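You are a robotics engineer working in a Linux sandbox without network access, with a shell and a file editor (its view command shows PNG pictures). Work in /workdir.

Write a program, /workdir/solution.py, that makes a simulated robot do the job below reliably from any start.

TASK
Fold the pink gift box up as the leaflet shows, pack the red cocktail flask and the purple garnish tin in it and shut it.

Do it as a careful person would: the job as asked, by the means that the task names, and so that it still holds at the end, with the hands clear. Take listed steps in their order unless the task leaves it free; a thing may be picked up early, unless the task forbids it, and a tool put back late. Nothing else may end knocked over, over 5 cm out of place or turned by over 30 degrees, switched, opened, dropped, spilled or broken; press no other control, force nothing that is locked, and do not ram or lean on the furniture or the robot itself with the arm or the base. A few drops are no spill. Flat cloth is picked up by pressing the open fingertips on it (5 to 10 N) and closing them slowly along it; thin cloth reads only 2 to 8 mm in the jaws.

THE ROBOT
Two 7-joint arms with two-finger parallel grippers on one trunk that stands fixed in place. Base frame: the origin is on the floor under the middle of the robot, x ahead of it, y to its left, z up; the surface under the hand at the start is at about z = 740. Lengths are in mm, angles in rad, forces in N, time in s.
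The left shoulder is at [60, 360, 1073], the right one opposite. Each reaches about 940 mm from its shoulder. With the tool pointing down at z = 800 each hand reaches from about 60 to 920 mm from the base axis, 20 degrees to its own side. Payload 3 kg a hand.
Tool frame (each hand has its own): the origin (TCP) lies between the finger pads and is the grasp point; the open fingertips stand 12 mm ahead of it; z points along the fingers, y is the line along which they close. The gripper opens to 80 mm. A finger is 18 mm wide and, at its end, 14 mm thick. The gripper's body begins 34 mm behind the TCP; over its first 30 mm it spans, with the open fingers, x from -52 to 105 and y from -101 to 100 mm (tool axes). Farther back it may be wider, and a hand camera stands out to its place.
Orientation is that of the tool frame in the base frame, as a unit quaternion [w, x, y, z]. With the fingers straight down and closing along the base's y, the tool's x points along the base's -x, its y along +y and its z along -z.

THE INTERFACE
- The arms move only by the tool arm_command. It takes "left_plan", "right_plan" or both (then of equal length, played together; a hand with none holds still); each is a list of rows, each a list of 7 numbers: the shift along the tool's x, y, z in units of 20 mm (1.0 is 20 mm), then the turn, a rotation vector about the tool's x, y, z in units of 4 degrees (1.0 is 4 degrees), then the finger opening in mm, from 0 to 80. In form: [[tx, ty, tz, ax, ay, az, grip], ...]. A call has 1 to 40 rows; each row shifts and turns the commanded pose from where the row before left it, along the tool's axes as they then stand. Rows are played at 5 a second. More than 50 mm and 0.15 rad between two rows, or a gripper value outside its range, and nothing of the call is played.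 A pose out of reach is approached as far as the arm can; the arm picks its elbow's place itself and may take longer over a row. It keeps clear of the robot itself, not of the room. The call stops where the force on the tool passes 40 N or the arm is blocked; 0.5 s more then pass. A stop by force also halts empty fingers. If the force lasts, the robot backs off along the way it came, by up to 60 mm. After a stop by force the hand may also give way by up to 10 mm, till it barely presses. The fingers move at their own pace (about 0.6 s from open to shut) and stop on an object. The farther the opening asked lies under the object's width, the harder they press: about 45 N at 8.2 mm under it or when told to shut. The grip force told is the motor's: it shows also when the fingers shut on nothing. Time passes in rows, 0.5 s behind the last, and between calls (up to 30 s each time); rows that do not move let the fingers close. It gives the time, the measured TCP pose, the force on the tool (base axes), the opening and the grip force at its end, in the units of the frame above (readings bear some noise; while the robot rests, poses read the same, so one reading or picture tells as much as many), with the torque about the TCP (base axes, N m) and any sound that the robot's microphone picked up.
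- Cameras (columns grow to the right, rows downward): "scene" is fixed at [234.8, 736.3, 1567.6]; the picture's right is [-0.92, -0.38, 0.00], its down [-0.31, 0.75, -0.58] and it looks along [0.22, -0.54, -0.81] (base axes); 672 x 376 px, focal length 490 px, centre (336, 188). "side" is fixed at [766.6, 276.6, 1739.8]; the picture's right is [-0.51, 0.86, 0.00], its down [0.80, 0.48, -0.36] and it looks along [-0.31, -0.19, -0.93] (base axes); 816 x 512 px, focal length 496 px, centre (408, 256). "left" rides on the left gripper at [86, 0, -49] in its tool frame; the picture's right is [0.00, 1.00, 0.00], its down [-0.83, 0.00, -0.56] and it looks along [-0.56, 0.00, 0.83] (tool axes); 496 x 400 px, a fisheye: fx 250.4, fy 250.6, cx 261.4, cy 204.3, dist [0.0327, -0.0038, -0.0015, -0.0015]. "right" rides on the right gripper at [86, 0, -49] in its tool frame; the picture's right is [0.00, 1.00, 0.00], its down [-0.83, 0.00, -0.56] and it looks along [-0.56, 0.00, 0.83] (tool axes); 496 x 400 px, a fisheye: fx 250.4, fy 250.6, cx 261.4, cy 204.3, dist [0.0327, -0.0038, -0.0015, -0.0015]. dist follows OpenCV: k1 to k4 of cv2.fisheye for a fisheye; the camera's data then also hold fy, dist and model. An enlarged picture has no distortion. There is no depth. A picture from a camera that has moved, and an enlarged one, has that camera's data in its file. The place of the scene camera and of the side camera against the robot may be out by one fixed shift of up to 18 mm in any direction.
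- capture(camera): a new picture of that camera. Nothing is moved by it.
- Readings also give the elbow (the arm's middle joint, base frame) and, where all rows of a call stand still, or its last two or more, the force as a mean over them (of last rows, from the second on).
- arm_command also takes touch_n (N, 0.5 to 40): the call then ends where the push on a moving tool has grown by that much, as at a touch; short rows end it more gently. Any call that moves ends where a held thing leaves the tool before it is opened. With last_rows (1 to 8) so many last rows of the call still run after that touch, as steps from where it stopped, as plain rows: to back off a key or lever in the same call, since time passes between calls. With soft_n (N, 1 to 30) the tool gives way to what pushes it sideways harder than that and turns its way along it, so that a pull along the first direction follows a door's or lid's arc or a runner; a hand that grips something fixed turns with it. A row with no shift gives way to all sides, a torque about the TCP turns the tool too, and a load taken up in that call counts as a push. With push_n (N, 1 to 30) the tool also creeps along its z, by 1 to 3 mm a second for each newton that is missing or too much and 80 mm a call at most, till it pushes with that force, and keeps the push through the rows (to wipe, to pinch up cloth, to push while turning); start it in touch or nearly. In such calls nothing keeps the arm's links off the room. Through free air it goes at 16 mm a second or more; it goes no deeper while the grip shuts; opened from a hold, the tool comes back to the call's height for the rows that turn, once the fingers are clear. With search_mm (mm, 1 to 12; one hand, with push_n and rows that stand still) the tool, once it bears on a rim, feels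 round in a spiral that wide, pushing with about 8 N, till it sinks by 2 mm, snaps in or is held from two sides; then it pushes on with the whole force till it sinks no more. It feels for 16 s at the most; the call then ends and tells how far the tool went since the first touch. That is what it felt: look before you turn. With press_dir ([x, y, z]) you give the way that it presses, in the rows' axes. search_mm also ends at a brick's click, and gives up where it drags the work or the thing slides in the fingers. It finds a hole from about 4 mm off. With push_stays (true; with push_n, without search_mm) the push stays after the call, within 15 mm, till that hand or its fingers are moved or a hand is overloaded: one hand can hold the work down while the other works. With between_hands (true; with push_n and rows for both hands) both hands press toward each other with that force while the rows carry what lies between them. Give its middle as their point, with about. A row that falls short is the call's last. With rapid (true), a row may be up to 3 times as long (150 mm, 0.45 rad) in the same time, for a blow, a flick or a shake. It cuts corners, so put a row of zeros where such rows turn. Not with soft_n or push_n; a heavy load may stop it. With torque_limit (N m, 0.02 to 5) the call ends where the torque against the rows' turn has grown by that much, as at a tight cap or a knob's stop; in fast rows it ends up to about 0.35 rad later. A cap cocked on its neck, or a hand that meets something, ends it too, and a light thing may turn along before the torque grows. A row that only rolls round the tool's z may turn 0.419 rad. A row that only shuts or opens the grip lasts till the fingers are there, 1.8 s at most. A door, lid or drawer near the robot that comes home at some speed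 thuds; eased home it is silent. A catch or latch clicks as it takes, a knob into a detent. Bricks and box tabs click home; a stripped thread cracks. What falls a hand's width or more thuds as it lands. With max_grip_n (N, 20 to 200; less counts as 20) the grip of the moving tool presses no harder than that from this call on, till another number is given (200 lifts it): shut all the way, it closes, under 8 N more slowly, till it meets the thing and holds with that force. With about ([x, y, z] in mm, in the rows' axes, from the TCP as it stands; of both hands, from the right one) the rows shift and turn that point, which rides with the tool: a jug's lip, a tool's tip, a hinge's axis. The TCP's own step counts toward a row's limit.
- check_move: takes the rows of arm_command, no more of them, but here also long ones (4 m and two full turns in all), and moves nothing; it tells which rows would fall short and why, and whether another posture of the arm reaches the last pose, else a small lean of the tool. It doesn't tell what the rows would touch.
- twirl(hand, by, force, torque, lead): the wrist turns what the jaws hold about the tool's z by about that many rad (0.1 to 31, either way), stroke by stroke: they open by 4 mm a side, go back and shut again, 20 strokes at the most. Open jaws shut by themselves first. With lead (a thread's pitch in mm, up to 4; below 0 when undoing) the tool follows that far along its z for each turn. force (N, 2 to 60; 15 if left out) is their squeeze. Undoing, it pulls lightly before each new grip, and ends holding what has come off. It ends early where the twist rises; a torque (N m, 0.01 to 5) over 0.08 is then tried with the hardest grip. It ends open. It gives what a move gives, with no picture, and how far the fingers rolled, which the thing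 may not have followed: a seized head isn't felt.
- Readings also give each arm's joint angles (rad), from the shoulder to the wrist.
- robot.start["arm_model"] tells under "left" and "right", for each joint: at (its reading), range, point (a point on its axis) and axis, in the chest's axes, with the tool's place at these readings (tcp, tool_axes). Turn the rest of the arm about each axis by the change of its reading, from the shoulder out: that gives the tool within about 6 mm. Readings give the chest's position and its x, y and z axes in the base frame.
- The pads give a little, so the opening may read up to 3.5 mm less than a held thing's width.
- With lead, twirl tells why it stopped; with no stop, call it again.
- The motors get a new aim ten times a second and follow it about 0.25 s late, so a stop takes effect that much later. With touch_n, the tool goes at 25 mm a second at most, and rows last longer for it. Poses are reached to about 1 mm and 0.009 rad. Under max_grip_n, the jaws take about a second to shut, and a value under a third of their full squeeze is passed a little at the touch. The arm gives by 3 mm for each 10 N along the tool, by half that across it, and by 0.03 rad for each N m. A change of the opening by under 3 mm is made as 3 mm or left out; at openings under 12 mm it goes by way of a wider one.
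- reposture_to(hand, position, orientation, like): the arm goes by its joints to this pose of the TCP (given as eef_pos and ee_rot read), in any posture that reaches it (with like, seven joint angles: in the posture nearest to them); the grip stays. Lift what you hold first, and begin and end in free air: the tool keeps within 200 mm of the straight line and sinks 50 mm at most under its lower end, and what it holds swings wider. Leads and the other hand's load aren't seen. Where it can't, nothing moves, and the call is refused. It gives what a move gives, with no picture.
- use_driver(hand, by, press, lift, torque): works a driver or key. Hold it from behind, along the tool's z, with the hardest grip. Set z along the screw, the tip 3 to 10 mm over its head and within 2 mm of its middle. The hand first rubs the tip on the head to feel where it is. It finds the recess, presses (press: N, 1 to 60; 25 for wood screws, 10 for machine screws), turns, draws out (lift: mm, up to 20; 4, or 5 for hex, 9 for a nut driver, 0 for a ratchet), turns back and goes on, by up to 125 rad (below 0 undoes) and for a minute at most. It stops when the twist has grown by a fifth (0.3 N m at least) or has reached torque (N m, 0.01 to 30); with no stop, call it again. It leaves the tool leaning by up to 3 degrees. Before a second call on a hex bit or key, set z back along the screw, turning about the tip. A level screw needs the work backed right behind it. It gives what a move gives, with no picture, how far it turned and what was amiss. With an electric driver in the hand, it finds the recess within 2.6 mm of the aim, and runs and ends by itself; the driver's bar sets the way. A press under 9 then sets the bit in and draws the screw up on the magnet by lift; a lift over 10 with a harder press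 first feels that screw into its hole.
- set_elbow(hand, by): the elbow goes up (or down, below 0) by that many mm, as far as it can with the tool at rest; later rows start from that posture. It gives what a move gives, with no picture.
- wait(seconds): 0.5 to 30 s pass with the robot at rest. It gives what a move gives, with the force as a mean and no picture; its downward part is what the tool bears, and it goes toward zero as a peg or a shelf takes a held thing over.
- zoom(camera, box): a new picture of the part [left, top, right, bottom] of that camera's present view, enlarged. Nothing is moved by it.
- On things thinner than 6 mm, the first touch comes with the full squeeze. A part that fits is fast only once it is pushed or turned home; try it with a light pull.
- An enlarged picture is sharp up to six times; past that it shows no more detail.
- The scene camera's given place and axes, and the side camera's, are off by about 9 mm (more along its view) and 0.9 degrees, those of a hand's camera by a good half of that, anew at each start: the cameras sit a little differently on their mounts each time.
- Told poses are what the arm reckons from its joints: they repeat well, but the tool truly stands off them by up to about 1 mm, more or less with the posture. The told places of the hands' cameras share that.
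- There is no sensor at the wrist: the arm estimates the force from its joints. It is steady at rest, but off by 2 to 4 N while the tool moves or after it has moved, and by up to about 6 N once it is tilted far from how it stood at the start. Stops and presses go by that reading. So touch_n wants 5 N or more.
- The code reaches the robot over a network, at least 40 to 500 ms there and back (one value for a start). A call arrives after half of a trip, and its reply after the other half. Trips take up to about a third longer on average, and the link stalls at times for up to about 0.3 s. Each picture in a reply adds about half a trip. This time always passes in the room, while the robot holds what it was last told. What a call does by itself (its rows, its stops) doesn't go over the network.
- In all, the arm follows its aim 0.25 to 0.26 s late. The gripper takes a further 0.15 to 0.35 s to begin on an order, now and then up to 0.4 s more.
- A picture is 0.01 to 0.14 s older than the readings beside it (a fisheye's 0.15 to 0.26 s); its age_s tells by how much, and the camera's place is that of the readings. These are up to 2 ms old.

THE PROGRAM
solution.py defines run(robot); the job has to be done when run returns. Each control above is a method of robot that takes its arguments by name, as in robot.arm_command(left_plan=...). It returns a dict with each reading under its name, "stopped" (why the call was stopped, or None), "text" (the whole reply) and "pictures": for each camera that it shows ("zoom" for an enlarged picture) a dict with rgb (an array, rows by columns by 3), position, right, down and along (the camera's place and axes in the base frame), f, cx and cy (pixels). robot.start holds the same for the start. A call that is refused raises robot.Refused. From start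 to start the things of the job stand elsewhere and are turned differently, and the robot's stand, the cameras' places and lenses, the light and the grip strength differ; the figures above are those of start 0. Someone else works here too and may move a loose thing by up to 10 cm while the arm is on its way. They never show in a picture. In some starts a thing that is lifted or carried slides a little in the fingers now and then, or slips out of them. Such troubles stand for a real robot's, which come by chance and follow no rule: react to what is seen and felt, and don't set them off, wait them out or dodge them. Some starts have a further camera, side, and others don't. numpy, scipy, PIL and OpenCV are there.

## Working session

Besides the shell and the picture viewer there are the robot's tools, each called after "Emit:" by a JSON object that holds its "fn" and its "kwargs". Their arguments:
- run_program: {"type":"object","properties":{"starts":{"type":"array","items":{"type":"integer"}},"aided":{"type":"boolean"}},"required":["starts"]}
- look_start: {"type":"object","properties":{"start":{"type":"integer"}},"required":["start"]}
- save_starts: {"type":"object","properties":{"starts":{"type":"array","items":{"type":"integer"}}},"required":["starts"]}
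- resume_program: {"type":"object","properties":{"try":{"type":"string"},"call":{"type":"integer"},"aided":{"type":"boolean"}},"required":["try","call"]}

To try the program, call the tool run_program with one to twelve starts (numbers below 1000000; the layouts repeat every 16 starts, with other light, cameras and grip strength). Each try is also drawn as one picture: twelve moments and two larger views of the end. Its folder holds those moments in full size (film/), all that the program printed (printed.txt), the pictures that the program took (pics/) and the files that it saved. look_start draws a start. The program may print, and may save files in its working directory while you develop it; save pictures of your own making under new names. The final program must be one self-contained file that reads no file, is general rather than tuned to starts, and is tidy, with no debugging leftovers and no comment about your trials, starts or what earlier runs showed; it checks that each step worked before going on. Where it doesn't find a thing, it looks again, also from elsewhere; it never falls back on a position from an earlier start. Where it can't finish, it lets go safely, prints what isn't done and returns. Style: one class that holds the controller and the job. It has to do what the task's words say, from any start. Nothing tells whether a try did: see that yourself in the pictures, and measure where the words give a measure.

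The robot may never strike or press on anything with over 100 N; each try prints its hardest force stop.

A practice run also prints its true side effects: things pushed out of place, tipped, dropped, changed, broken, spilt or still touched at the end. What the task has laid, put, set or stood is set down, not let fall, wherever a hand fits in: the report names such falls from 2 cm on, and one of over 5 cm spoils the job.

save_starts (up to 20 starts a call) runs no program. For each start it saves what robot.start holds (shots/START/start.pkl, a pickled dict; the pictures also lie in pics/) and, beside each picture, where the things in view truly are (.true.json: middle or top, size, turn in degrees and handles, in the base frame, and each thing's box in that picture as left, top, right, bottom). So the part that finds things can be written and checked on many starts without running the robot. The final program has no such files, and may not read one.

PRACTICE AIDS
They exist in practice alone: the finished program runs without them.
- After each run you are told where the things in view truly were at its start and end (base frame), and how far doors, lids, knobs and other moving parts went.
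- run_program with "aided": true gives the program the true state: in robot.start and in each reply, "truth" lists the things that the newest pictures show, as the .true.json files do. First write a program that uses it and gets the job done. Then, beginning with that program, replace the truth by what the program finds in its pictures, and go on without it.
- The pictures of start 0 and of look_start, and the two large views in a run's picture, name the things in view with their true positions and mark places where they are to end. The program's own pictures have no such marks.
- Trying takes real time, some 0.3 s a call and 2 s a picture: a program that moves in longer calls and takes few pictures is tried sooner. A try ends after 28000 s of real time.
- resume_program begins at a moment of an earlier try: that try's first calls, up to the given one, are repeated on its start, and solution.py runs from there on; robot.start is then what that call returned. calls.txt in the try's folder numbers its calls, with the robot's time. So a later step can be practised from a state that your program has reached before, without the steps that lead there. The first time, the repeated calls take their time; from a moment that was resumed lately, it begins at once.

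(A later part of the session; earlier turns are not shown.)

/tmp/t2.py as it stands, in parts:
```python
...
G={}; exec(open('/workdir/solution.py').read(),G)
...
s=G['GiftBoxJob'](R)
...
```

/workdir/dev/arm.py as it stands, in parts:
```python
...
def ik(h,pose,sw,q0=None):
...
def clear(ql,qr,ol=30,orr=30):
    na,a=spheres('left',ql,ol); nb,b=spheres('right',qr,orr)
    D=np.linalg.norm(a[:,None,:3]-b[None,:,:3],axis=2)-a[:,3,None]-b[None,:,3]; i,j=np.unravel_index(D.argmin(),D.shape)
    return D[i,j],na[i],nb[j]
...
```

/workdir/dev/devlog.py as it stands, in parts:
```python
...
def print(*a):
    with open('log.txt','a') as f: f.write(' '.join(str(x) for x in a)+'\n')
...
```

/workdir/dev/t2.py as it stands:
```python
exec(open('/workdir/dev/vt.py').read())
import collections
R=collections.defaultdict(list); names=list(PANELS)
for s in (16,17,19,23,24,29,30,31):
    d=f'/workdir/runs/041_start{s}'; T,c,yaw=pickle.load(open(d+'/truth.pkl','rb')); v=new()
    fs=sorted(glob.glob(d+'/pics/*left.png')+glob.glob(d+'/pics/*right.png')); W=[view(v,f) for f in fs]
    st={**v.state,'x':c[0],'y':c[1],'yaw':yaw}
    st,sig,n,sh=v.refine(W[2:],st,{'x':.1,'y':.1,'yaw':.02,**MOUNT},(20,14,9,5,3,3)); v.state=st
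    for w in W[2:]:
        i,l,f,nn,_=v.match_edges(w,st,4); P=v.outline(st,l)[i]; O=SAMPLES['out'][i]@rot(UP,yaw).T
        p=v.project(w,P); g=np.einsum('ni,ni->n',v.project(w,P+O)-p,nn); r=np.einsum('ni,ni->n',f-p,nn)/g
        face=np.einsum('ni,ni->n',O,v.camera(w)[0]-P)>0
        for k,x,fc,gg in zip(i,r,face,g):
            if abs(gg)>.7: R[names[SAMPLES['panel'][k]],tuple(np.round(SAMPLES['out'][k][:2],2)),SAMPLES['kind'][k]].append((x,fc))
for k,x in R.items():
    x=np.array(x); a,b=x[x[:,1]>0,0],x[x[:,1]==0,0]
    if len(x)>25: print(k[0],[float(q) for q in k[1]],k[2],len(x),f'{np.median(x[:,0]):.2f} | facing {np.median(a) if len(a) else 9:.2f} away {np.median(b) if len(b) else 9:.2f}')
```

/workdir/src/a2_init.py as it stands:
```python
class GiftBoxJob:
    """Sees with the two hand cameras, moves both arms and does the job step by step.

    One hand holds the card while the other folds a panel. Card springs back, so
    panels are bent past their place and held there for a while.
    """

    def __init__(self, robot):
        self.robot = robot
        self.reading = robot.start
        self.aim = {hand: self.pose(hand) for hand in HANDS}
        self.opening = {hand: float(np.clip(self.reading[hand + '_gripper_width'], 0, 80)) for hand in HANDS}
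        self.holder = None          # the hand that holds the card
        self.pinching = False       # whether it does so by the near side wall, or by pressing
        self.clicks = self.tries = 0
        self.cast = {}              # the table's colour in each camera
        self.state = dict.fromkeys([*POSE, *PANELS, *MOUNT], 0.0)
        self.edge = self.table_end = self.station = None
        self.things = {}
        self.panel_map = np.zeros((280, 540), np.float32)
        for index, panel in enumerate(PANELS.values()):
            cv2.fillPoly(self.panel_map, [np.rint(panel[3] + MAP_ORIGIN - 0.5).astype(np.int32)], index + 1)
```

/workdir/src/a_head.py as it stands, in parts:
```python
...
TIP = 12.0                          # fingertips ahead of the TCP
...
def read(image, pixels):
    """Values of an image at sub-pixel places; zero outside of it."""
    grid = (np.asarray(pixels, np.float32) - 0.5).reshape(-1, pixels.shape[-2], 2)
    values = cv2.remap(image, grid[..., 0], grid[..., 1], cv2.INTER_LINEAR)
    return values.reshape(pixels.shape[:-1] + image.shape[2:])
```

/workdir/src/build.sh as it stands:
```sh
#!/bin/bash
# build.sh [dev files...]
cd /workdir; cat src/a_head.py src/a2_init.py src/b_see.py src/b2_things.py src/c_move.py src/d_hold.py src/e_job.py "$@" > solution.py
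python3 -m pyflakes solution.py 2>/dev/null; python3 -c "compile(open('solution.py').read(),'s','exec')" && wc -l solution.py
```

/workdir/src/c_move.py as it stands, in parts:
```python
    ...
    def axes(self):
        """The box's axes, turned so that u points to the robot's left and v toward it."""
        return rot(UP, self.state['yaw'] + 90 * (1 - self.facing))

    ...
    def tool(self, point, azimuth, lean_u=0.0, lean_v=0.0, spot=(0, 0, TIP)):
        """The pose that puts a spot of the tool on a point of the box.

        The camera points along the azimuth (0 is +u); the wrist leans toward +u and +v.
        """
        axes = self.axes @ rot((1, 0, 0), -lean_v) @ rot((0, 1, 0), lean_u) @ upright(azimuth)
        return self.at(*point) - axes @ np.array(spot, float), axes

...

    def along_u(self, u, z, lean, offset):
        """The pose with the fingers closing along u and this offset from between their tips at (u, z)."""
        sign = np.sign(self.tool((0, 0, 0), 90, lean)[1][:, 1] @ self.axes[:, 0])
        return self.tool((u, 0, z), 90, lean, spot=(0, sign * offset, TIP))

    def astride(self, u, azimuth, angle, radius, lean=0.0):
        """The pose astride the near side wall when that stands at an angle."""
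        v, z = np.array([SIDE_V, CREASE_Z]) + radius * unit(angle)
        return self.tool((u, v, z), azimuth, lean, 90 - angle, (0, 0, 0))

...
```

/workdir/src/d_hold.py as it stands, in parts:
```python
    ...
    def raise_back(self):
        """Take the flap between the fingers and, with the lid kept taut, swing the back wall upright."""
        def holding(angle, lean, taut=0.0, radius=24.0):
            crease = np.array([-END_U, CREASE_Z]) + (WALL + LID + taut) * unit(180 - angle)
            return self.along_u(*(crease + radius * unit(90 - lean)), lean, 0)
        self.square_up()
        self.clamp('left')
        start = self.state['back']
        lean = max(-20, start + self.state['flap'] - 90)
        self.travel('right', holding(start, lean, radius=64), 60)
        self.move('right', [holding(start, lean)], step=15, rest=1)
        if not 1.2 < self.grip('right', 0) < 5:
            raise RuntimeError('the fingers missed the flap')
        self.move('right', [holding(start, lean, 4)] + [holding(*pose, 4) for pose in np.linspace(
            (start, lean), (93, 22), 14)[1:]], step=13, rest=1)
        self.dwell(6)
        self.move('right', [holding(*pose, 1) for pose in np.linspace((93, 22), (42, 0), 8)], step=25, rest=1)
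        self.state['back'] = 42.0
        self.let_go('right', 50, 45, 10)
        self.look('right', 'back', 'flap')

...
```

```bash
cd /workdir; cat dev/mock3.py dev/arm.py dev/trace.py; cat /tmp/t2.py
```

```text
# kinematic stand-in with joints and arm-arm clearance:  mock3.py [-v] starts...
import sys,pickle,json,traceback,numpy as np
sys.path.insert(0,'/workdir/dev')
from arm import *
G={}; exec(open('/workdir/solution.py').read(),G); G['print']=print
V='-v' in sys.argv
np.set_printoptions(precision=2,suppress=True,linewidth=200)
H=('left','right')
EDGE={0:(360,-280),1:(410,-280),2:(410,-325),3:(460,-225),4:(510,-425),5:(460,-430),6:(410,-280),7:(510,-230),8:(410,-280),9:(460,-370),10:(460,-330),11:(410,-425),12:(360,-425),13:(360,-330),14:(460,-425),15:(510,-430)}
def truth(s):
    import glob; T={}
    for f in glob.glob(f'/workdir/shots/{s}/pics/*.true.json'):
        t=json.load(open(f)); T.update({x['name']:x for x in (t['things'] if isinstance(t,dict) else t)})
    return T
class R:
    class Refused(Exception): pass
    def __init__(m,s):
        m.start=pickle.load(open(f'/workdir/shots/{s}/start.pkl','rb')); m.s=dict(m.start); m.s['text']=''; m.s['stopped']=None; m.n=0
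        m.q={h:track(h,m.s[h+'_joint angles'],*m.pose(h))[0] for h in H}; m.log=[]; m.sync()
    def pose(m,h):
        q=m.s[h+'_ee_rot']; return np.array(m.s[h+'_eef_pos']),Rot.from_quat([*q[1:],q[0]]).as_matrix()
    def sync(m):
        for h in H: m.s[h+'_joint angles']=list(m.q[h]); m.s[h+'_elbow']=list(fk(h,m.q[h])[2][3])
    def follow(m,plans):
        q=dict(m.q); X={h:m.pose(h) for h in H}; worst=(999,'',''); short=0; lim=(9,'')
        for i in range(max(len(p) for p in plans.values())):
            for h,p in plans.items():
                r=p[i]
                if not any(r[:6]): continue
                x,M=X[h]; n=int(max(np.linalg.norm(r[:3])*20/30,np.linalg.norm(r[3:6])*4/6))+1; d=M@np.array(r[:3])*20/n; Q=Rot.from_rotvec(np.radians(np.array(r[3:6])*4)/n).as_matrix()
                for _ in range(n): x=x+d; M=M@Q; q[h],e=track(h,q[h],x,M)
                X[h]=x,M; short=max(short,e); g=np.minimum(q[h]-RG[:,0],RG[:,1]-q[h]); lim=min(lim,(round(g.min(),2),f'{h[0]}{g.argmin()+1}'))
            if np.linalg.norm(X['left'][0]-X['right'][0])<420 and any(any(p[i][:6]) for p in plans.values()): worst=min(worst,clear(q['left'],q['right'],*[m.s[h+'_gripper_width'] for h in H]))
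        return q,X,worst,short,lim
    def note(m,worst,short,lim):
        st=[f.name for f in traceback.extract_stack() if f.filename=='<string>']; k=max([i for i,n in enumerate(st) if n=='step'] or [0])
        m.log.append(('/'.join(n for n in st[k+1:] if n not in('<lambda>','play','call','move')),worst,short,lim,[round(swivel(h,m.q[h])) for h in H]))
    def arm_command(m,left_plan=None,right_plan=None,**k):
        m.s=dict(m.s); m.n+=1; plans={h:p for h,p in zip(H,(left_plan,right_plan)) if p}
        for p in plans.values():
            assert 1<=len(p)<=40,len(p); json.dumps(p)
            for r in p: assert np.linalg.norm(r[:3])*20<=50 and np.radians(np.linalg.norm(r[3:6])*4)<=.15 and 0<=r[6]<=80,r
        m.q,X,*res=m.follow(plans); m.note(*res)
        for h,p in plans.items():
            r=p[-1]; q=Rot.from_matrix(X[h][1]).as_quat(); m.s[h+'_eef_pos']=list(X[h][0]); m.s[h+'_ee_rot']=[q[3],*q[:3]]; m.s[h+'_gripper_width']={0:2.6,40:51}.get(r[6],r[6])
            m.s[h+'_ft_force']=[0,0,25*(abs(np.linalg.norm(p[0][:3])*20-1.1)<.12)]
        m.s['clock']+=len(left_plan or right_plan)*.2+.8; m.s['text']='heard: click'; m.sync()
        return m.s
    def reposture_to(m,hand,position,orientation,like):
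        json.dumps([position,orientation,like]); m.s=dict(m.s); m.s[hand+'_eef_pos']=position; m.s[hand+'_ee_rot']=orientation; m.n+=1
        q,e=track(hand,like,*m.pose(hand)); assert e<3,e; q0=m.q[hand]; worst=(999,'',''); dev=0
        for t in np.linspace(0,1,6):
            m.q={**m.q,hand:q0+(q-q0)*t}; worst=min(worst,clear(m.q['left'],m.q['right'])); dev=max(dev,np.linalg.norm(fk(hand,m.q[hand])[0]-position))
        m.note(worst,0,(9,'')); m.dev.append(round(dev)); m.sync(); m.s['clock']+=1.5; return m.s
    dev=[]
    def check_move(m,**k):
        assert all(1<=len(p)<=40 for p in k.values()) and len({len(p) for p in k.values()})==1; json.dumps(k); m.n+=1
        _,_,worst,short,lim=m.follow({h[:-5]:p for h,p in k.items()})
        if short>3 or worst[0]<-8:
            if V: print('   check',traceback.extract_stack()[-5].name,worst,round(short),lim)
            return {'short':1,'text':''}
        return {'text':''}
    def wait(m,seconds): m.s['clock']+=seconds; return m.s
    def capture(m,camera): m.n+=1; return {**m.s,'pictures':m.start['pictures']}
class J(G['GiftBoxJob']):
    def survey(s):
        T=truth(s.no); b=T['pink gift box']; s.state.update(x=b['centre'][0],y=b['centre'][1],yaw=(b['yaw']-90)%360); s.edge,s.table_end=EDGE[s.no%16]
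        f=T['red cocktail flask']; t=T.get('purple garnish tin',{'centre':[865,46]})
        s.things={'flask':(np.array(f['centre'][:2])-9.5*G['unit'](f['yaw']+90),f['yaw']+90),'tin':(np.array(t['centre'][:2],float),0)}
        next(s.overviews()); list(s.calibration_views())
    def choose_station(s):
        super().choose_station(); s.lee={n:s.leeway(n,*s.things[n]) for n in s.things}
    def make_view(s,h,p): return None
    def plan_view(s,*a): return np.ones((180,310))
    def observe(s,h,*p):
        s.robot.n+=1
        for n in p:
            if 'wing' in n and s.state[n]>0: s.state[n]=92
        return 0
    def find(s,n,h=0): return 0
    def find_box(s,*p): s.park()
    def put(s,h,pose,o):
        super().put(h,pose,o); n=s.cur; s.things[n]=(pose[0][:2],s.things[n][1] if o>70 else 0)
        if V: print('   put',n,pose[0].round())
    def pick(s,h,n,*a): s.cur=n; return super().pick(h,n,*a)
if __name__=='__main__':
  for st in [a for a in sys.argv[1:] if a!='-v']:
    r=R(st); j=J(r); j.no=int(st); j.run(); print("START",st,{n:round(j.lee[n]) for n in j.lee},'calls',r.n,'time',round(r.s['clock']),j.station,'reposture',r.dev if V else (len(r.dev),max(r.dev or [0]))); R.dev=[]
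    last=None; out=[]
    for name,w,short,lim,sw in r.log:
        top=name.split('/')[0]
        if not out or out[-1][0]!=top: out.append([top,(999,),0,(9,''),None,''])
        o=out[-1]
        if w<o[1]: o[1]=w; o[4]=sw; o[5]=name[len(top):]
        o[2]=max(o[2],short); o[3]=min(o[3],lim)
    for top,w,short,lim,sw,sub in out:
        if V or w[0]<18 or short>2 or lim[0]<.03: print(f'  {top+sub:44} {w[0]:4.0f} {"-".join(w[1:]):14} sw{sw} short {short:.0f} lim {lim[0]} {lim[1]}')
# offline arm model (capsules)
import numpy as np, pickle
from scipy.spatial.transform import Rotation as Rot
from scipy.optimize import least_squares
AM=pickle.load(open('/workdir/shots/0/start.pkl','rb'))['arm_model']
CH=np.array([0,0,1073.])
def fk(h,q):
    m=AM[h]; R=np.eye(3); t=np.zeros(3); P=[];A=[]
    for a,p,q0,qi in zip(m['axis'],m['point'],m['at'],q):
        a=np.array(a);p=np.array(p); P.append(R@p+t+CH); A.append(R@a)
        Q=Rot.from_rotvec(a/np.linalg.norm(a)*(qi-q0)).as_matrix(); t=t+R@(p-Q@p); R=R@Q
    return R@np.array(m['tcp'])+t+CH, R@np.array(m['tool_axes']).T, np.array(P),np.array(A)
def swivel(h,q):
    _,_,P,A=fk(h,q); S,E,W=P[0],P[3],P[4]; d=(W-S)/np.linalg.norm(W-S)
    up=np.array([0,0,1.])-d*d[2]; up/=np.linalg.norm(up); left=np.cross(up,d)
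    return np.degrees(np.arctan2((E-S)@left,(E-S)@up))*(1 if h=='left' else -1)
def ik(h,pose,sw,q0=None):
    p,R=pose; rg=np.array(AM[h]['range'])
    def f(q):
        x,M,_,_=fk(h,q); return np.r_[(x-p)/100,Rot.from_matrix(M@R.T).as_rotvec(),np.radians(swivel(h,q)-sw)*.3]
    best=None
    for q in ([q0] if q0 is not None else [])+[np.array([0,.5,0,1.8,0,.8,j]) for j in (-.8,-2.6,1)]:
        r=least_squares(f,np.clip(q,rg[:,0]+1e-3,rg[:,1]-1e-3),bounds=rg.T,xtol=1e-5,ftol=1e-6,max_nfev=60)
        if best is None or r.cost<best.cost: best=r
        if best.cost<1e-6: break
    return best.x,np.linalg.norm(best.fun[:6])*100
def spheres(h,q,opening=30):
    x,M,P,A=fk(h,q); W=P[4]; z5=(W-P[3]); z5=A[4]*np.sign(A[4]@z5); y5=-A[5]; tz=M[:,2]; T=x-tz*207
    S=[]
    def cap(n,a,b,r):
        for s in np.linspace(0,1,int(np.linalg.norm(b-a)/10)+2): S.append((n,*(a+(b-a)*s),r))
    cap('upper',P[1]-A[1]*50,P[1]+A[1]*50,70); cap('upper',P[1],P[1]+A[2]*np.sign(A[2]@(P[3]-P[1]))*230,62); cap('base',P[1],P[1]-np.array([0,0,330.]),72)
    cap('elbow',P[3]-A[3]*50,P[3]+A[3]*50,62); cap('fore',W-z5*380,W-z5*215,57)
    cap('strap',W-z5*215+y5*25,W-z5*130+y5*78,38); cap('strap',W-z5*130+y5*78,W+y5*85,38); cap('motor',W+y5*40,W+y5*82,48)
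    cap('l6',W,T,50); cap('l6',T,T-tz*38,46); cap('l7',T,T+tz*75,45)
    cap('l7b',T+tz*82,T+tz*82+(M[:,0]-M[:,1])*0,30)
    for zz,r in ((-78,28),(-56,22)): cap('hand',x+tz*zz-M[:,1]*(101-r),x+tz*zz+M[:,1]*(101-r),r+3)
    cap('cam',x-tz*70+M[:,0]*30,x-tz*55+M[:,0]*88,19)
    for s in (1,-1): cap('finger',x+M[:,1]*s*(opening/2+7)+tz*3,x+M[:,1]*s*(opening/2+13)-tz*30,10)
    return [s[0] for s in S],np.array([s[1:] for s in S])
def clear(ql,qr,ol=30,orr=30):
    na,a=spheres('left',ql,ol); nb,b=spheres('right',qr,orr)
    D=np.linalg.norm(a[:,None,:3]-b[None,:,:3],axis=2)-a[:,3,None]-b[None,:,3]; i,j=np.unravel_index(D.argmin(),D.shape)
    return D[i,j],na[i],nb[j]
import cv2
_M={h:(np.array(AM[h]['axis'])/np.linalg.norm(AM[h]['axis'],axis=1,keepdims=True),np.array(AM[h]['point']),np.array(AM[h]['at'])) for h in AM}
def fk(h,q):
    ax,pt,at=_M[h]; R=np.eye(3); t=np.zeros(3); P=np.zeros((7,3));A=np.zeros((7,3))
    for i in range(7):
        P[i]=R@pt[i]+t; A[i]=R@ax[i]; Q=cv2.Rodrigues(ax[i]*(q[i]-at[i]))[0]; t=P[i]-R@Q@pt[i]; R=R@Q
    return R@AM[h]['tcp']+t+CH, R@np.array(AM[h]['tool_axes']).T, P+CH,A
RG=np.array(AM['left']['range'])
def track(h,q,p,R,W=np.ones(7),it=12):
    q=np.array(q,float)
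    for _ in range(it):
        x,M,P,A=fk(h,q); e=np.r_[(p-x)/1000,cv2.Rodrigues(R@M.T)[0][:,0]*.3]
        if np.linalg.norm(e)<2e-4: break
        J=np.vstack([np.cross(A,x-P).T/1000,A.T*.3])*W
        for k in range(3):
            dq=W*(J.T@np.linalg.solve(J@J.T+1e-4*np.eye(6),e)); bad=((q+dq>RG[:,1])&(q>=RG[:,1]-1e-6))|((q+dq<RG[:,0])&(q<=RG[:,0]+1e-6))
            if not (bad&(np.abs(J).sum(0)>0)).any(): break
            J[:,bad]=0
        q=np.clip(q+dq*min(1,.15/(np.abs(dq).max()+1e-9)),RG[:,0],RG[:,1])
    return q,np.linalg.norm(e)*1000
# trace.py run first last : per-call poses (box frame), forces, truth
import sys,pickle,numpy as np,glob
sys.path.insert(0,'/workdir/dev')
from scipy.spatial.transform import Rotation as Rot
np.set_printoptions(precision=1,suppress=True,linewidth=220)
d=glob.glob(f'/workdir/runs/{sys.argv[1]}*')[0]; rec=pickle.load(open(d+'/dev.pkl','rb'))[2]; a,b=int(sys.argv[2]),int(sys.argv[3]); last=''
for x in rec:
    if a<=x['n']<=b:
        st=x['state']; r=x['r']; yaw=st['yaw']+(180 if np.sin(np.radians(st['yaw']))<0 else 0); B=Rot.from_euler('z',yaw,degrees=True).as_matrix().T; c=np.array([st['x'],st['y'],740])
        o=f"#{x['n']} {r['clock']:.0f} {'/'.join(x['who'].split('/')[-2:])}"
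        for h in (('left','right') if '-b' in sys.argv else x['hands']):
            q=r[h+'_ee_rot']; M=Rot.from_quat([*q[1:],q[0]]).as_matrix(); p=np.array(r[h+'_eef_pos']); F=np.array(r.get(h+'_mean force',r[h+'_ft_force']))
            o+=f" {h[0]}{B@(p+12*M[:,2]-c)} F{(B@F).round().astype(int)} g{r[h+'_gripper_width']:.1f}"
            e=B@(p-x['aim'][h][0])
            if np.linalg.norm(e)>2: o+=f' d{e}'
        if '-c' in sys.argv:
            from arm import clear
            k=clear(r['left_joint angles'],r['right_joint angles'],r['left_gripper_width'],r['right_gripper_width']); o+=f' c{k[0]:.0f} {k[1]}-{k[2]}'
        t=x['ttext']; tt=[w for w in t.split() if w not in last.split()]; last=t
        print(o,' '.join(tt),r['stopped'] or '')
import sys; sys.path.insert(0,'/workdir/dev')
from arm import *
G={}; exec(open('/workdir/solution.py').read(),G)
REC=dict(pickle.load(open('/workdir/runs/043_start0/rec.pkl','rb')))
class R: start=REC['park']
s=G['GiftBoxJob'](R)
def ev(name,L,Rr,sws=((0,0),(20,0),(35,0),(35,15))):
    o=f'{name:34}'
    for x,y in ((451,180),(551,180),(601,161)):
        s.state.update(x=x,y=y,yaw=90); o+=' |'
        for a,b in sws:
            ql,e1=ik('left',L(),a); qr,e2=ik('right',Rr(),b); c=clear(ql,qr); o+=f' {c[0]:4.0f}'+('!' if max(e1,e2)>2 else ' ')
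        o+=c[1][:3]+'-'+c[2][:3]
    print(o)
if __name__=='__main__':
  ev('far old roll',lambda:s.tool((30,-130,0),90,-6),lambda:s.tool((-25,50,3),0,-12))
  ev('far old',lambda:s.tool((30,-145,0),90,1),lambda:s.tool((-25,50,3),0,-12))
  ev('far 180 -12',lambda:s.tool((30,-145,0),90,0),lambda:s.tool((-25,50,3),180,-12))
  ev('far 180 -20',lambda:s.tool((30,-145,0),90,0),lambda:s.tool((-25,50,3),180,-20))
  ev('far 180 -20 u-40 w40',lambda:s.tool((40,-145,0),90,0),lambda:s.tool((-40,50,3),180,-20))
  ev('far 180 -20 top',lambda:s.tool((30,-90,40),90,0),lambda:s.tool((-25,50,3),180,-20))
  ev('set sides',lambda:s.tool((30,-120,25),90,0),lambda:s.astride(-40,180,90,45))
  ev('set sides top',lambda:s.tool((30,-55,32),90,0),lambda:s.astride(-40,180,90,45))
  ev('set sides -50 -20',lambda:s.tool((30,-120,25),90,0),lambda:s.astride(-50,180,90,45,-20))
  ev('far wing',lambda:s.tool((-178,50,5),180,35),lambda:s.tool((-222,-130,0),90,0))
  ev('far wing roll',lambda:s.tool((-178,50,5),180,35),lambda:s.tool((-222,-115,0),90,9))
  ev('far wing top',lambda:s.tool((-178,50,5),180,35),lambda:s.tool((-222,-90,30),90,0))
  ev('near wing',lambda:s.tool((-178,-50,5),180,35),lambda:s.tool((-222,130,0),90,0))
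  ev('near wing roll',lambda:s.tool((-178,-50,5),180,35),lambda:s.tool((-222,115,0),90,9))
  ev('near wing top',lambda:s.tool((-178,-50,5),180,35),lambda:s.tool((-222,90,30),90,0))
  ev('near wing high',lambda:s.tool((-178,-50,5),180,35),lambda:s.tool((-222,130,130),90,0))
  ev('flap',lambda:s.tool((-178,0,5),180,35),lambda:s.tool((-297,0,30),180,0))
```

```bash
cd /workdir; cat src/b_see.py src/b2_things.py
```

```text
    # ------------------------------------------------------------ pictures

    def make_view(self, hand, picture):
        """A hand camera's picture, with maps of the colours that matter."""
        rgb = cv2.GaussianBlur(picture['rgb'].astype(np.float32), (0, 0), 0.8)
        red, green, blue = cv2.split(rgb)
        light = (red + green + blue) / 3 + 10
        usable = light > 28
        usable[int(0.87 * len(usable)):] = False     # the gripper's body
        magenta = (red + blue - 2 * green) / light
        warmth = (red - blue) / light
        if hand not in self.cast:
            warm = usable & (warmth > np.percentile(warmth[usable], 60))
            wood = warm & (magenta < np.percentile(magenta[warm], 20) + 0.1)
            self.cast[hand] = np.median(magenta[wood]), np.median(warmth[wood])
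        magenta -= self.cast[hand][0]
        warmth -= self.cast[hand][1]
        pink = ramp(magenta, 0.1, 0.26)
        level = np.clip(magenta, 0, 0.6) * usable
        groove = ramp(cv2.morphologyEx(level, cv2.MORPH_BLACKHAT, np.ones((9, 9), np.uint8)), 0.05, 0.3)
        wood = ramp(warmth, -0.26, -0.16) * (1 - pink)
        maps = {'usable': 1, 'pink': pink, 'wood': wood, 'ink': magenta * light,
                'vote': 1.2 * pink - 0.8 * wood - 0.2,
                'groove': cv2.GaussianBlur(groove, (0, 0), 1.0),
                'orange': red - blue, 'yellow': (green - blue) / light,
                'flask': ramp(warmth, 0.0, 0.12) * ramp(magenta, 0.4, 0.6),
                'tin': ramp(warmth, -0.28, -0.38) * ramp(magenta, 0.08, 0.18) * (warmth > -1)}
        return {**picture, 'hand': hand,
                'axes': np.column_stack([picture['right'], picture['down'], picture['along']]),
                **{key: (value * usable).astype(np.float32) for key, value in maps.items()}}

    def camera(self, view, state=None):
        """Place and axes of a view's camera, corrected for how it sits on its mount."""
        mount = np.array([(state or self.state)[view['hand'], k] for k in range(6)])
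        return view['position'] + view['axes'] @ mount[:3], view['axes'] @ cv2.Rodrigues(np.radians(mount[3:]))[0]

    def project(self, view, points, state=None):
        """Pixels of points in a fisheye view."""
        place, axes = self.camera(view, state)
        x, y, z = np.moveaxis((points - place) @ axes, -1, 0)
        radius = np.hypot(x, y) + 1e-9
        angle = np.arctan2(radius, z)
        bend = np.polyval([*view['dist'][::-1], 1], np.minimum(angle, 1.4) ** 2)
        scale = angle * bend / radius
        return np.stack([view['cx'] + view['f'] * x * scale, view['cy'] + view['fy'] * y * scale], -1)

    def plan_view(self, view, key, height=0.0, cell=CELL):
        """One of a view's maps, laid out on a level plane: rows are x, columns y."""
        x, y = np.meshgrid(np.arange(*AREA[0], cell), np.arange(*AREA[1], cell), indexing='ij')
        return read(view[key], self.project(view, np.stack([x, y, np.full_like(x, TABLE + height)], -1)))

    # ------------------------------------------------------------ box model

    @staticmethod
    def panel_frames(state):
        """Turns and shifts that take each panel from the flat blank to its place."""
        frames = {'base': (rot(UP, state['yaw']), np.array([state['x'], state['y'], TABLE + CREASE_Z]))}
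        for name, (parent, crease, out, _) in PANELS.items():
            if parent:
                turn, shift = frames[parent]
                fold, crease = rot((out[1], -out[0], 0), state[name]), np.array([*crease, 0.0])
                frames[name] = turn @ fold, shift + turn @ (crease - fold @ crease)
        return np.array([f[0] for f in frames.values()]), np.array([f[1] for f in frames.values()])

    def outline(self, state, lift=0.0):
        """The outline samples in the room, raised off the middle of the card by lift."""
        turns, shifts = (a[SAMPLES['panel']] for a in self.panel_frames(state))
        return np.einsum('nij,nj->ni', turns, SAMPLES['at'] + np.outer(lift, UP)) + shifts

    def render(self, view, state):
        """What a view should show: the box's silhouette and the pixels of its outlines."""
        turns, shifts = self.panel_frames(state)
        eye = self.camera(view, state)[0]
        facing = np.sign(np.einsum('ni,ni->n', eye - shifts, turns[:, :, 2]))
        lift = CARD_HALF * facing[SAMPLES['panel']]
        pixels = self.project(view, self.outline(state, lift), state)
        mask = np.zeros(view['pink'].shape, np.uint8)
        for ring in RINGS:
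            cv2.fillPoly(mask, [np.rint((pixels[ring] - 0.5) * 8).astype(np.int32)], 1, shift=3)
        return mask.astype(np.float32), pixels, lift

    def visible_edges(self, view, state):
        """Which outline samples no panel hides, and which of these show a cut face."""
        turns, shifts = self.panel_frames(state)
        eye, points = self.camera(view, state)[0], self.outline(state)
        seen = SAMPLES['kind'] > 0
        for index, (turn, shift) in enumerate(zip(turns, shifts)):
            start, end = (points - shift) @ turn, (eye - shift) @ turn
            crosses = (start[:, 2] * end[2] < 0) & (np.abs(start[:, 2]) > 2)
            hit = start + (end - start) * (start[:, 2:] / (start[:, 2:] - end[2] + 1e-9))
            seen &= ~(crosses & (read(self.panel_map, hit[:, :2] + MAP_ORIGIN) == index + 1))
        sight = eye - points
        out = np.einsum('nij,nj->ni', turns[SAMPLES['panel']], SAMPLES['out'])
        width = 2 * CARD_HALF * view['f'] * np.einsum('ni,ni->n', out, sight) / np.einsum('ni,ni->n', sight, sight)
        cut = (SAMPLES['kind'] == 2) & (width > 1.3) & (points[:, 2] > TABLE + 8)
        return seen, seen & (cut | (SAMPLES['kind'] == 3))

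    def agreement(self, views, state, grooves=False):
        """How well a state of the box explains the pink in the views."""
        score = 0.0
        for view in views:
            score += float(np.vdot(self.render(view, state)[0], view['vote']))
            if grooves:
                pixels = self.project(view, self.outline(state), state)
                score += 40 * read(view['groove'], pixels)[self.visible_edges(view, state)[1]].sum()
        return score

    def match_edges(self, view, state, span):
        """Pair the model's edges with those that a view shows within span pixels.

        Gives the samples paired, their lifts, the pixels found, the directions
        searched, and how many samples the view plainly contradicts.
        """
        mask, pixels, lift = self.render(view, state)
        seen, cut = self.visible_edges(view, state)
        points = self.outline(state)
        along = np.einsum('nij,nj->ni', self.panel_frames(state)[0][SAMPLES['panel']], SAMPLES['along'])
        middles = self.project(view, points, state)
        tangent = self.project(view, points + along, state) - middles
        size = np.linalg.norm(tangent, axis=1, keepdims=True)
        tangent /= size + 1e-9
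        normal = tangent[:, ::-1] * [1, -1]
        normal *= np.where(read(mask, pixels + 2 * normal) > read(mask, pixels - 2 * normal), -1, 1)[:, None]

        def covered(offset):
            return read(mask, pixels + offset * normal) > 0.5
        rim = seen & covered(-3) & ~covered(1.5) & ~covered(3.5) & ~covered(6) & (SAMPLES['kind'] < 3)
        groove = cut & covered(-6) & covered(6)
        inside = cv2.erode(view['usable'], np.ones((3, 3)), borderValue=0)
        index = np.flatnonzero((rim | groove) & (size[:, 0] > 0.25) & (read(inside, pixels) > 0.5))
        if not len(index):
            return index, lift * 0, np.zeros((0, 2)), np.zeros((0, 2)), 0
        lift = np.where(rim | (SAMPLES['kind'] == 3), lift, 0.0)
        start = np.where(rim[:, None], pixels, self.project(view, self.outline(state, lift), state))[index]
        rim, normal, tangent = rim[index], normal[index], tangent[index]

        offsets = np.arange(-span - 5, span + 5.1, 0.5)
        lines = start[:, None] + offsets[:, None] * normal[:, None]
        ink, pink, wood, dark = (np.mean([read(view[key], lines + k * tangent[:, None]) for k in (-2, 0, 2)], 0)
                                 for key in ('ink', 'pink', 'wood', 'groove'))
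        kernel = np.arange(-10, 11) * np.exp(-0.5 * (np.arange(-10, 11) / 2.5) ** 2)
        fall = cv2.filter2D(ink, -1, -kernel[None] / np.abs(kernel).sum())[:, 10:-10]
        step = np.clip(pink[:, 4:-16] - pink[:, 16:-4], 0, 1)
        response = np.where(rim[:, None], fall * (step > 0.5) / 8, dark[:, 10:-10] * 3)
        offsets = offsets[10:-10]
        best = np.argmax(response * (1 - 0.5 * (offsets / span) ** 2), axis=1)
        rows = np.arange(len(best))
        near = np.abs(np.arange(len(offsets)) - best[:, None]) <= 4
        weight = np.clip(response - 0.6 * response[rows, best][:, None], 0, None) * near + 1e-9
        found = start + normal * ((weight @ offsets) / weight.sum(1))[:, None]
        good = (response[rows, best] > 0.6) & (best > 0) & (best < len(offsets) - 1)
        middle = pink.shape[1] // 2
        wrong = rim & ~good & ((wood[:, middle - 9] > 0.6) | (pink[:, middle + 9] > 0.6))
        return index[good], lift, found[good], normal[good], int(wrong.sum())

    def refine(self, views, state, spread, spans=(9, 5, 3, 3)):
        """Fit the named values to the edges in the views; spread is how far each may be off.

        Gives the state, the uncertainty of each value, the number of edge points
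        that agree with it and their share of all that say anything.
        """
        names, prior, state = list(spread), dict(state), dict(state)
        sigma = np.array([spread[n] for n in names], float)
        for span in spans:
            pairs = [self.match_edges(view, state, span) for view in views]

            def misfit(trial):
                return np.concatenate([
                    np.einsum('ni,ni->n', self.project(view, self.outline(trial, lift)[index], trial) - found, normal)
                    for view, (index, lift, found, normal, _) in zip(views, pairs)])
            error = misfit(state)
            slope = np.column_stack([(misfit({**state, n: state[n] + 0.05}) - error) / 0.05 for n in names])
            gone = np.array([state[n] - prior[n] for n in names])
            change = np.zeros(len(names))
            for scale in (span, span / 2, span / 4, span / 4):
                weight = 1 / (1 + ((error + slope @ change) / scale) ** 2) ** 2 / EDGE_NOISE ** 2
                stiffness = slope.T @ (slope * weight[:, None]) + np.diag(sigma ** -2)
                change = -np.linalg.solve(stiffness, slope.T @ (weight * error) + gone / sigma ** 2)
            for name, delta in zip(names, change):
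                state[name] += delta
        error = np.abs(error + slope @ change)
        agree = int((error < 2).sum())
        share = agree / max(1, len(error) + sum(pair[4] for pair in pairs))
        return state, dict(zip(names, np.sqrt(np.diag(np.linalg.inv(stiffness))))), agree, share

    def slide(self, views, state, steps=(12, 6, 3)):
        """Shift and turn the model for as long as it covers the pink better."""
        best = self.agreement(views, state)
        for step in steps:
            for _ in range(12):
                trials = [{**state, name: state[name] + sign * step / (4 if name == 'yaw' else 1)}
                          for name in POSE for sign in (1, -1)]
                scores = [self.agreement(views, trial) for trial in trials]
                if max(scores) <= best:
                    break
                best, state = max(scores), trials[int(np.argmax(scores))]
        return state

    def scan(self, views, state, name, low, high):
        """The fold angle within the bounds that suits the views best."""
        angles = np.arange(low, high + 1, 3.0)
        scores = [self.agreement(views, {**state, name: a}, True) - 0.5 * abs(a - state[name]) for a in angles]
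        return {**state, name: float(angles[int(np.argmax(scores))])}

    def search_table(self, views, state):
        """Look for the box, folded as it is, all over the table."""
        votes = np.mean([self.plan_view(view, 'vote', 3) for view in views], 0).astype(np.float32)
        half = int(350 / CELL)
        votes = cv2.copyMakeBorder(votes, half, half, half, half, cv2.BORDER_CONSTANT, value=0)
        found = []
        for yaw in range(0, 360, 5):
            points = self.outline({**state, 'x': 0, 'y': 0, 'yaw': yaw})[:, 1::-1] / CELL + half
            stamp = np.zeros((2 * half + 1,) * 2, np.float32)
            for ring in RINGS:
                cv2.fillPoly(stamp, [np.rint(points[ring]).astype(np.int32)], 1)
            _, score, _, (column, row) = cv2.minMaxLoc(cv2.matchTemplate(votes, stamp, cv2.TM_CCORR))
            found.append((score, yaw, AREA[0][0] + row * CELL, AREA[1][0] + column * CELL))
        first = max(found)
        opposite = max(f for f in found if abs((f[1] - first[1]) % 360 - 180) < 30)
        trials = [self.slide(views, {**state, 'x': x, 'y': y, 'yaw': yaw}) for _, yaw, x, y in (first, opposite)]
        return max(trials, key=lambda trial: self.agreement(views, trial))

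    # ------------------------------------------------------------ table, flask and tin

    def find_table(self, views):
        """Where the table's near edge (x) and its right end (y) are."""
        rise_x = rise_y = 0
        for view in views:
            orange = self.plan_view(view, 'orange')
            known = (self.plan_view(view, 'usable') > 0.99) & (self.plan_view(view, 'pink') < 0.1)
            rise_x = rise_x + (orange[2:] - orange[:-2]) * (known[2:] & known[:-2])
            rise_y = rise_y + (orange[:, 2:] - orange[:, :-2]) * (known[:, 2:] & known[:, :-2])
        x, y = (np.arange(*span, CELL)[1:-1] for span in AREA)
        row = np.argmax(rise_x.sum(1) * (x < self.state['x']))
        column = np.argmax(rise_y[row:row + 80].sum(0) * (y < self.state['y'] - 150))
        return x[row], y[column]

    def find_thing(self, views, name):
        """Middle and heading of the flask's or the tin's body, or None if no view shows it.

        The flask heads toward its cap.
        """
        width, length = THINGS[name]
        best, found = 30.0, None
        for view in views:
            patch = (self.plan_view(view, name, THING_HEIGHT / 2, FINE_CELL) > 0.5).astype(np.uint8)
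            patch = cv2.morphologyEx(patch, cv2.MORPH_CLOSE, np.ones((7, 7), np.uint8))
            eye = self.camera(view)[0]
            for contour in cv2.findContours(patch, cv2.RETR_EXTERNAL, cv2.CHAIN_APPROX_SIMPLE)[0]:
                corners = contour[:, 0, ::-1] * FINE_CELL + [AREA[0][0], AREA[1][0]]
                middle, size, heading = cv2.minAreaRect(corners.astype(np.float32))
                heading += 90 * (size[1] > size[0])
                middle = np.array(middle, float)
                smear = np.linalg.norm(middle - eye[:2]) * THING_HEIGHT / (eye[2] - TABLE)
                excess = np.sort(size) + FINE_CELL - [width, length]
                doubt = np.abs(excess - np.clip(excess, 0, smear)).sum() * 1.5 + smear / 2
                if doubt < best and np.linalg.norm(middle - SHOULDER['right']) < REACH + 170:
                    sites = [[*(middle + sign * (length / 2 + k) * unit(heading)), TABLE + THING_HEIGHT / 2]
                             for sign in (1, -1) for k in (7, 11, 15)]
                    gold = read(view['yellow'], self.project(view, np.array(sites)))
                    best, found = doubt, (middle, heading + 180 * (gold[3:].sum() > gold[:3].sum()))
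        return found
```

```bash
cd /workdir
cat > /tmp/t5.py <<'E'
import sys; sys.path.insert(0,'/tmp')
from t2 import *
from t2 import s,G
unit=G['unit']
def ev2(name,L,Rr,sws=((0,0),(20,0),(35,0))):
    o=f'{name:30}'
    for x,y in ((451,150),(501,165),(551,180),(601,161)):
        s.state.update(x=x,y=y,yaw=90); o+=' |'
        for a,b in sws:
            ql,e1=ik('left',L(),a); qr,e2=ik('right',Rr(),b); c=clear(ql,qr); o+=f' {c[0]:4.0f}'+('!' if max(e1,e2)>2 else ' ')
        o+=c[1][:3]+'-'+c[2][:3]
    print(o)
def holding(angle,lean,v=0,taut=4,radius=24):
    crease=np.array([-81.5,1.5])+(53+153+taut)*unit(180-angle)
    p,R=s.along_u(*(crease+radius*unit(90-lean)),lean,0); return p+s.axes[:,1]*v,R
if __name__=='__main__':
  for ll in (30,40):
    for ang,lean,v in ((93,22,0),(93,10,0),(93,22,-35),(93,10,-35),(88,10,-35),(88,17,-35)):
        ev2(f'L{ll} {ang} {lean} {v}',lambda:s.astride(48,0,90,38,ll),lambda:holding(ang,lean,v))
E
python3 /tmp/t5.py
```

```text
L30 93 22 0                    |  -39   -40   -13 mot-han |  -31   -14    71 l6-han |  -20    10    71 l6-han |   -6    25    71 l6-han
L30 93 10 0                    |  -25   -26    -3 mot-han |  -19    -4    90 l6-han |  -10    19    90 l6-han |    3    38    90 l6-han
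L30 93 22 -35                  |   -7    -8    20 mot-cam |    3    20    92 l6-han |   14    26    92 l6-han |   20    38    92 l6-han
L30 93 10 -35                  |    4     3    29 mot-han |   13    28   109 l6-han |   22    44   109 l6-han |   35    55   109 l6-han
L30 88 10 -35                  |   13    12    35 mot-han |   20    34   122 l6-han |   29    56   122 l6-han |   41    71   122 l6-han
L30 88 17 -35                  |    4     3    28 mot-han |   12    27   111 l6-han |   21    50   111 l6-han |   34    61   111 l6-han
L40 93 22 0                    |  -12   -11   -12 mot-han |  -12   -11     5 mot-han |  -10    -2    33 mot-han |   -4     9    49 mot-han
L40 93 10 0                    |    9     9     8 mot-han |    8     9    22 mot-han |    9    16    47 mot-han |   14    25    62 mot-han
L40 93 22 -35                  |    6     5     7 mot-han |    9    13    35 mot-han |   15    26    65 mot-han |   23    39    79 mot-cam
L40 93 10 -35                  |   24    23    25 mot-han |   26    30    49 mot-han |   31    41    76 mot-han |   38    52    92 mot-han
L40 88 10 -35                  |   39    39    39 mot-han |   40    43    59 mot-han |   44    53    85 mot-han |   50    63   101 mot-han
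L40 88 17 -35                  |   28    28    28 mot-han |   29    32    50 mot-han |   33    42    77 mot-han |   40    53    93 mot-han
```

```bash
cd /workdir; python3 - <<'E'
import re
p='src/c_move.py'; s=open(p).read()
s=s.replace('''    def along_u(self, u, z, lean, offset):''','''    def along_u(self, u, z, lean, offset, v=0.0):''')
s=s.replace("return self.tool((u, 0, z), 90, lean, spot=(0, sign * offset, TIP))","return self.tool((u, v, z), 90, lean, spot=(0, sign * offset, TIP))")
open(p,'w').write(s)
p='src/d_hold.py'; s=open(p).read()
s=s.replace("return self.along_u(*(crease + radius * unit(90 - lean)), lean, 0)","return self.along_u(*(crease + radius * unit(90 - lean)), lean, 0, v=-32)")
s=s.replace("(start, lean), (93, 22), 14)","(start, lean), (93, 10), 14)").replace("np.linspace((93, 22), (42, 0), 8)","np.linspace((93, 10), (42, 0), 8)")
open(p,'w').write(s)
E
src/build.sh; time python3 dev/mock3.py 0 9 3 7 2>&1 | tail -50
```

```text
1476 solution.py
The box is folded, packed and shut.
START 0 {'flask': 65, 'tin': -94} calls 436 time 751 [451.  150.3] reposture (26, 5)
  calibration_views                              83 hand-hand      sw[0, 3] short 0 lim 0.0 r7
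  raise_near_side/fold                           13 hand-hand      sw[5, -6] short 0 lim 0.47 l4
  set_sides/fold                                 15 hand-hand      sw[1, 15] short 0 lim 0.22 l4
  fold_ear                                       -3 motor-l6       sw[-10, 12] short 2 lim 0.0 l4
  raise_front                                     2 hand-hand      sw[1, 9] short 0 lim 0.16 l4
  roll_front/release/let_go                       4 motor-l7       sw[0, 3] short 0 lim 0.22 l4
  crease_wing/fold                               14 hand-hand      sw[26, 5] short 0 lim 0.2 r4
  raise_back                                      2 motor-hand     sw[-6, -2] short 0 lim 0.14 l4
  pack/pick/travel                               29 motor-hand     sw[-1, -4] short 0 lim 0.0 r7
  shut_lid/lower_lid                             26 motor-hand     sw[-1, -17] short 0 lim 0.0 r7
The box is folded, packed and shut.
START 9 {'flask': 82, 'tin': 117} calls 404 time 720 [551.  180.3] reposture (19, 4)
  raise_near_side/fold                           14 hand-hand      sw[0, 18] short 0 lim 0.38 r7
  raise_far_side/fold                             6 motor-l6       sw[-6, 15] short 0 lim 0.47 l4
  set_sides/fold                                  4 motor-l6       sw[-5, 14] short 0 lim 0.54 l4
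  fold_ear                                       -3 motor-l6       sw[-11, 10] short 0 lim 0.27 l4
  raise_front                                     2 hand-hand      sw[-5, 8] short 0 lim 0.44 l4
  roll_front/release/let_go                       8 motor-l7       sw[-2, 5] short 0 lim 0.54 l4
  crease_wing/fold                               13 hand-hand      sw[18, 2] short 0 lim 0.5 l4
  pack/pick/travel                               45 l7-hand        sw[1, -4] short 0 lim 0.02 r7
  shut_lid/lower_lid                             34 motor-hand     sw[5, -6] short 0 lim 0.02 r7
The box is folded, packed and shut.
START 3 {'flask': -95, 'tin': 161} calls 563 time 847 [551.  180.3] reposture (24, 4)
  calibration_views                             144 motor-hand     sw[0, 27] short 0 lim 0.0 r7
  raise_near_side/fold                           13 hand-hand      sw[12, -8] short 0 lim 0.51 l4
  raise_far_side/fold                             8 motor-l6       sw[-4, 7] short 0 lim 0.47 l4
  set_sides/fold                                  8 motor-l6       sw[-3, 15] short 0 lim 0.54 l4
  fold_ear                                        1 motor-l7       sw[-7, 18] short 0 lim 0.26 l4
  raise_front                                     2 hand-hand      sw[-4, 8] short 0 lim 0.43 l4
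  roll_front/release/let_go                       8 motor-l7       sw[-2, 5] short 0 lim 0.53 l4
  crease_wing/fold                               13 hand-hand      sw[18, 2] short 0 lim 0.5 l4
  shut_lid/lower_lid                             32 motor-hand     sw[1, -5] short 0 lim 0.01 r7
The box is folded, packed and shut.
START 7 {'flask': 17, 'tin': -24} calls 446 time 763 [601.   160.99] reposture (13, 3)
  raise_near_side/fold                           14 hand-hand      sw[-4, 9] short 0 lim 0.05 r7
  raise_far_side/fold                             9 motor-l6       sw[-4, 12] short 0 lim 0.05 r7
  set_sides/fold                                  9 motor-l6       sw[-4, 12] short 0 lim 0.45 r2
  fold_ear                                        4 motor-l7       sw[-8, 7] short 0 lim 0.44 l4
  raise_front                                     2 hand-hand      sw[-6, 5] short 0 lim 0.59 l4
  roll_front/release/let_go                       7 motor-l7       sw[-7, 2] short 0 lim 0.71 l4
  crease_wing/fold                               13 hand-hand      sw[14, -3] short 0 lim 0.51 l4
real	0m40.564s
user	0m40.593s
sys	0m0.089s
```

```bash
cd /workdir; src/build.sh dev/devlog.py
```

```text
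1560 solution.py
```

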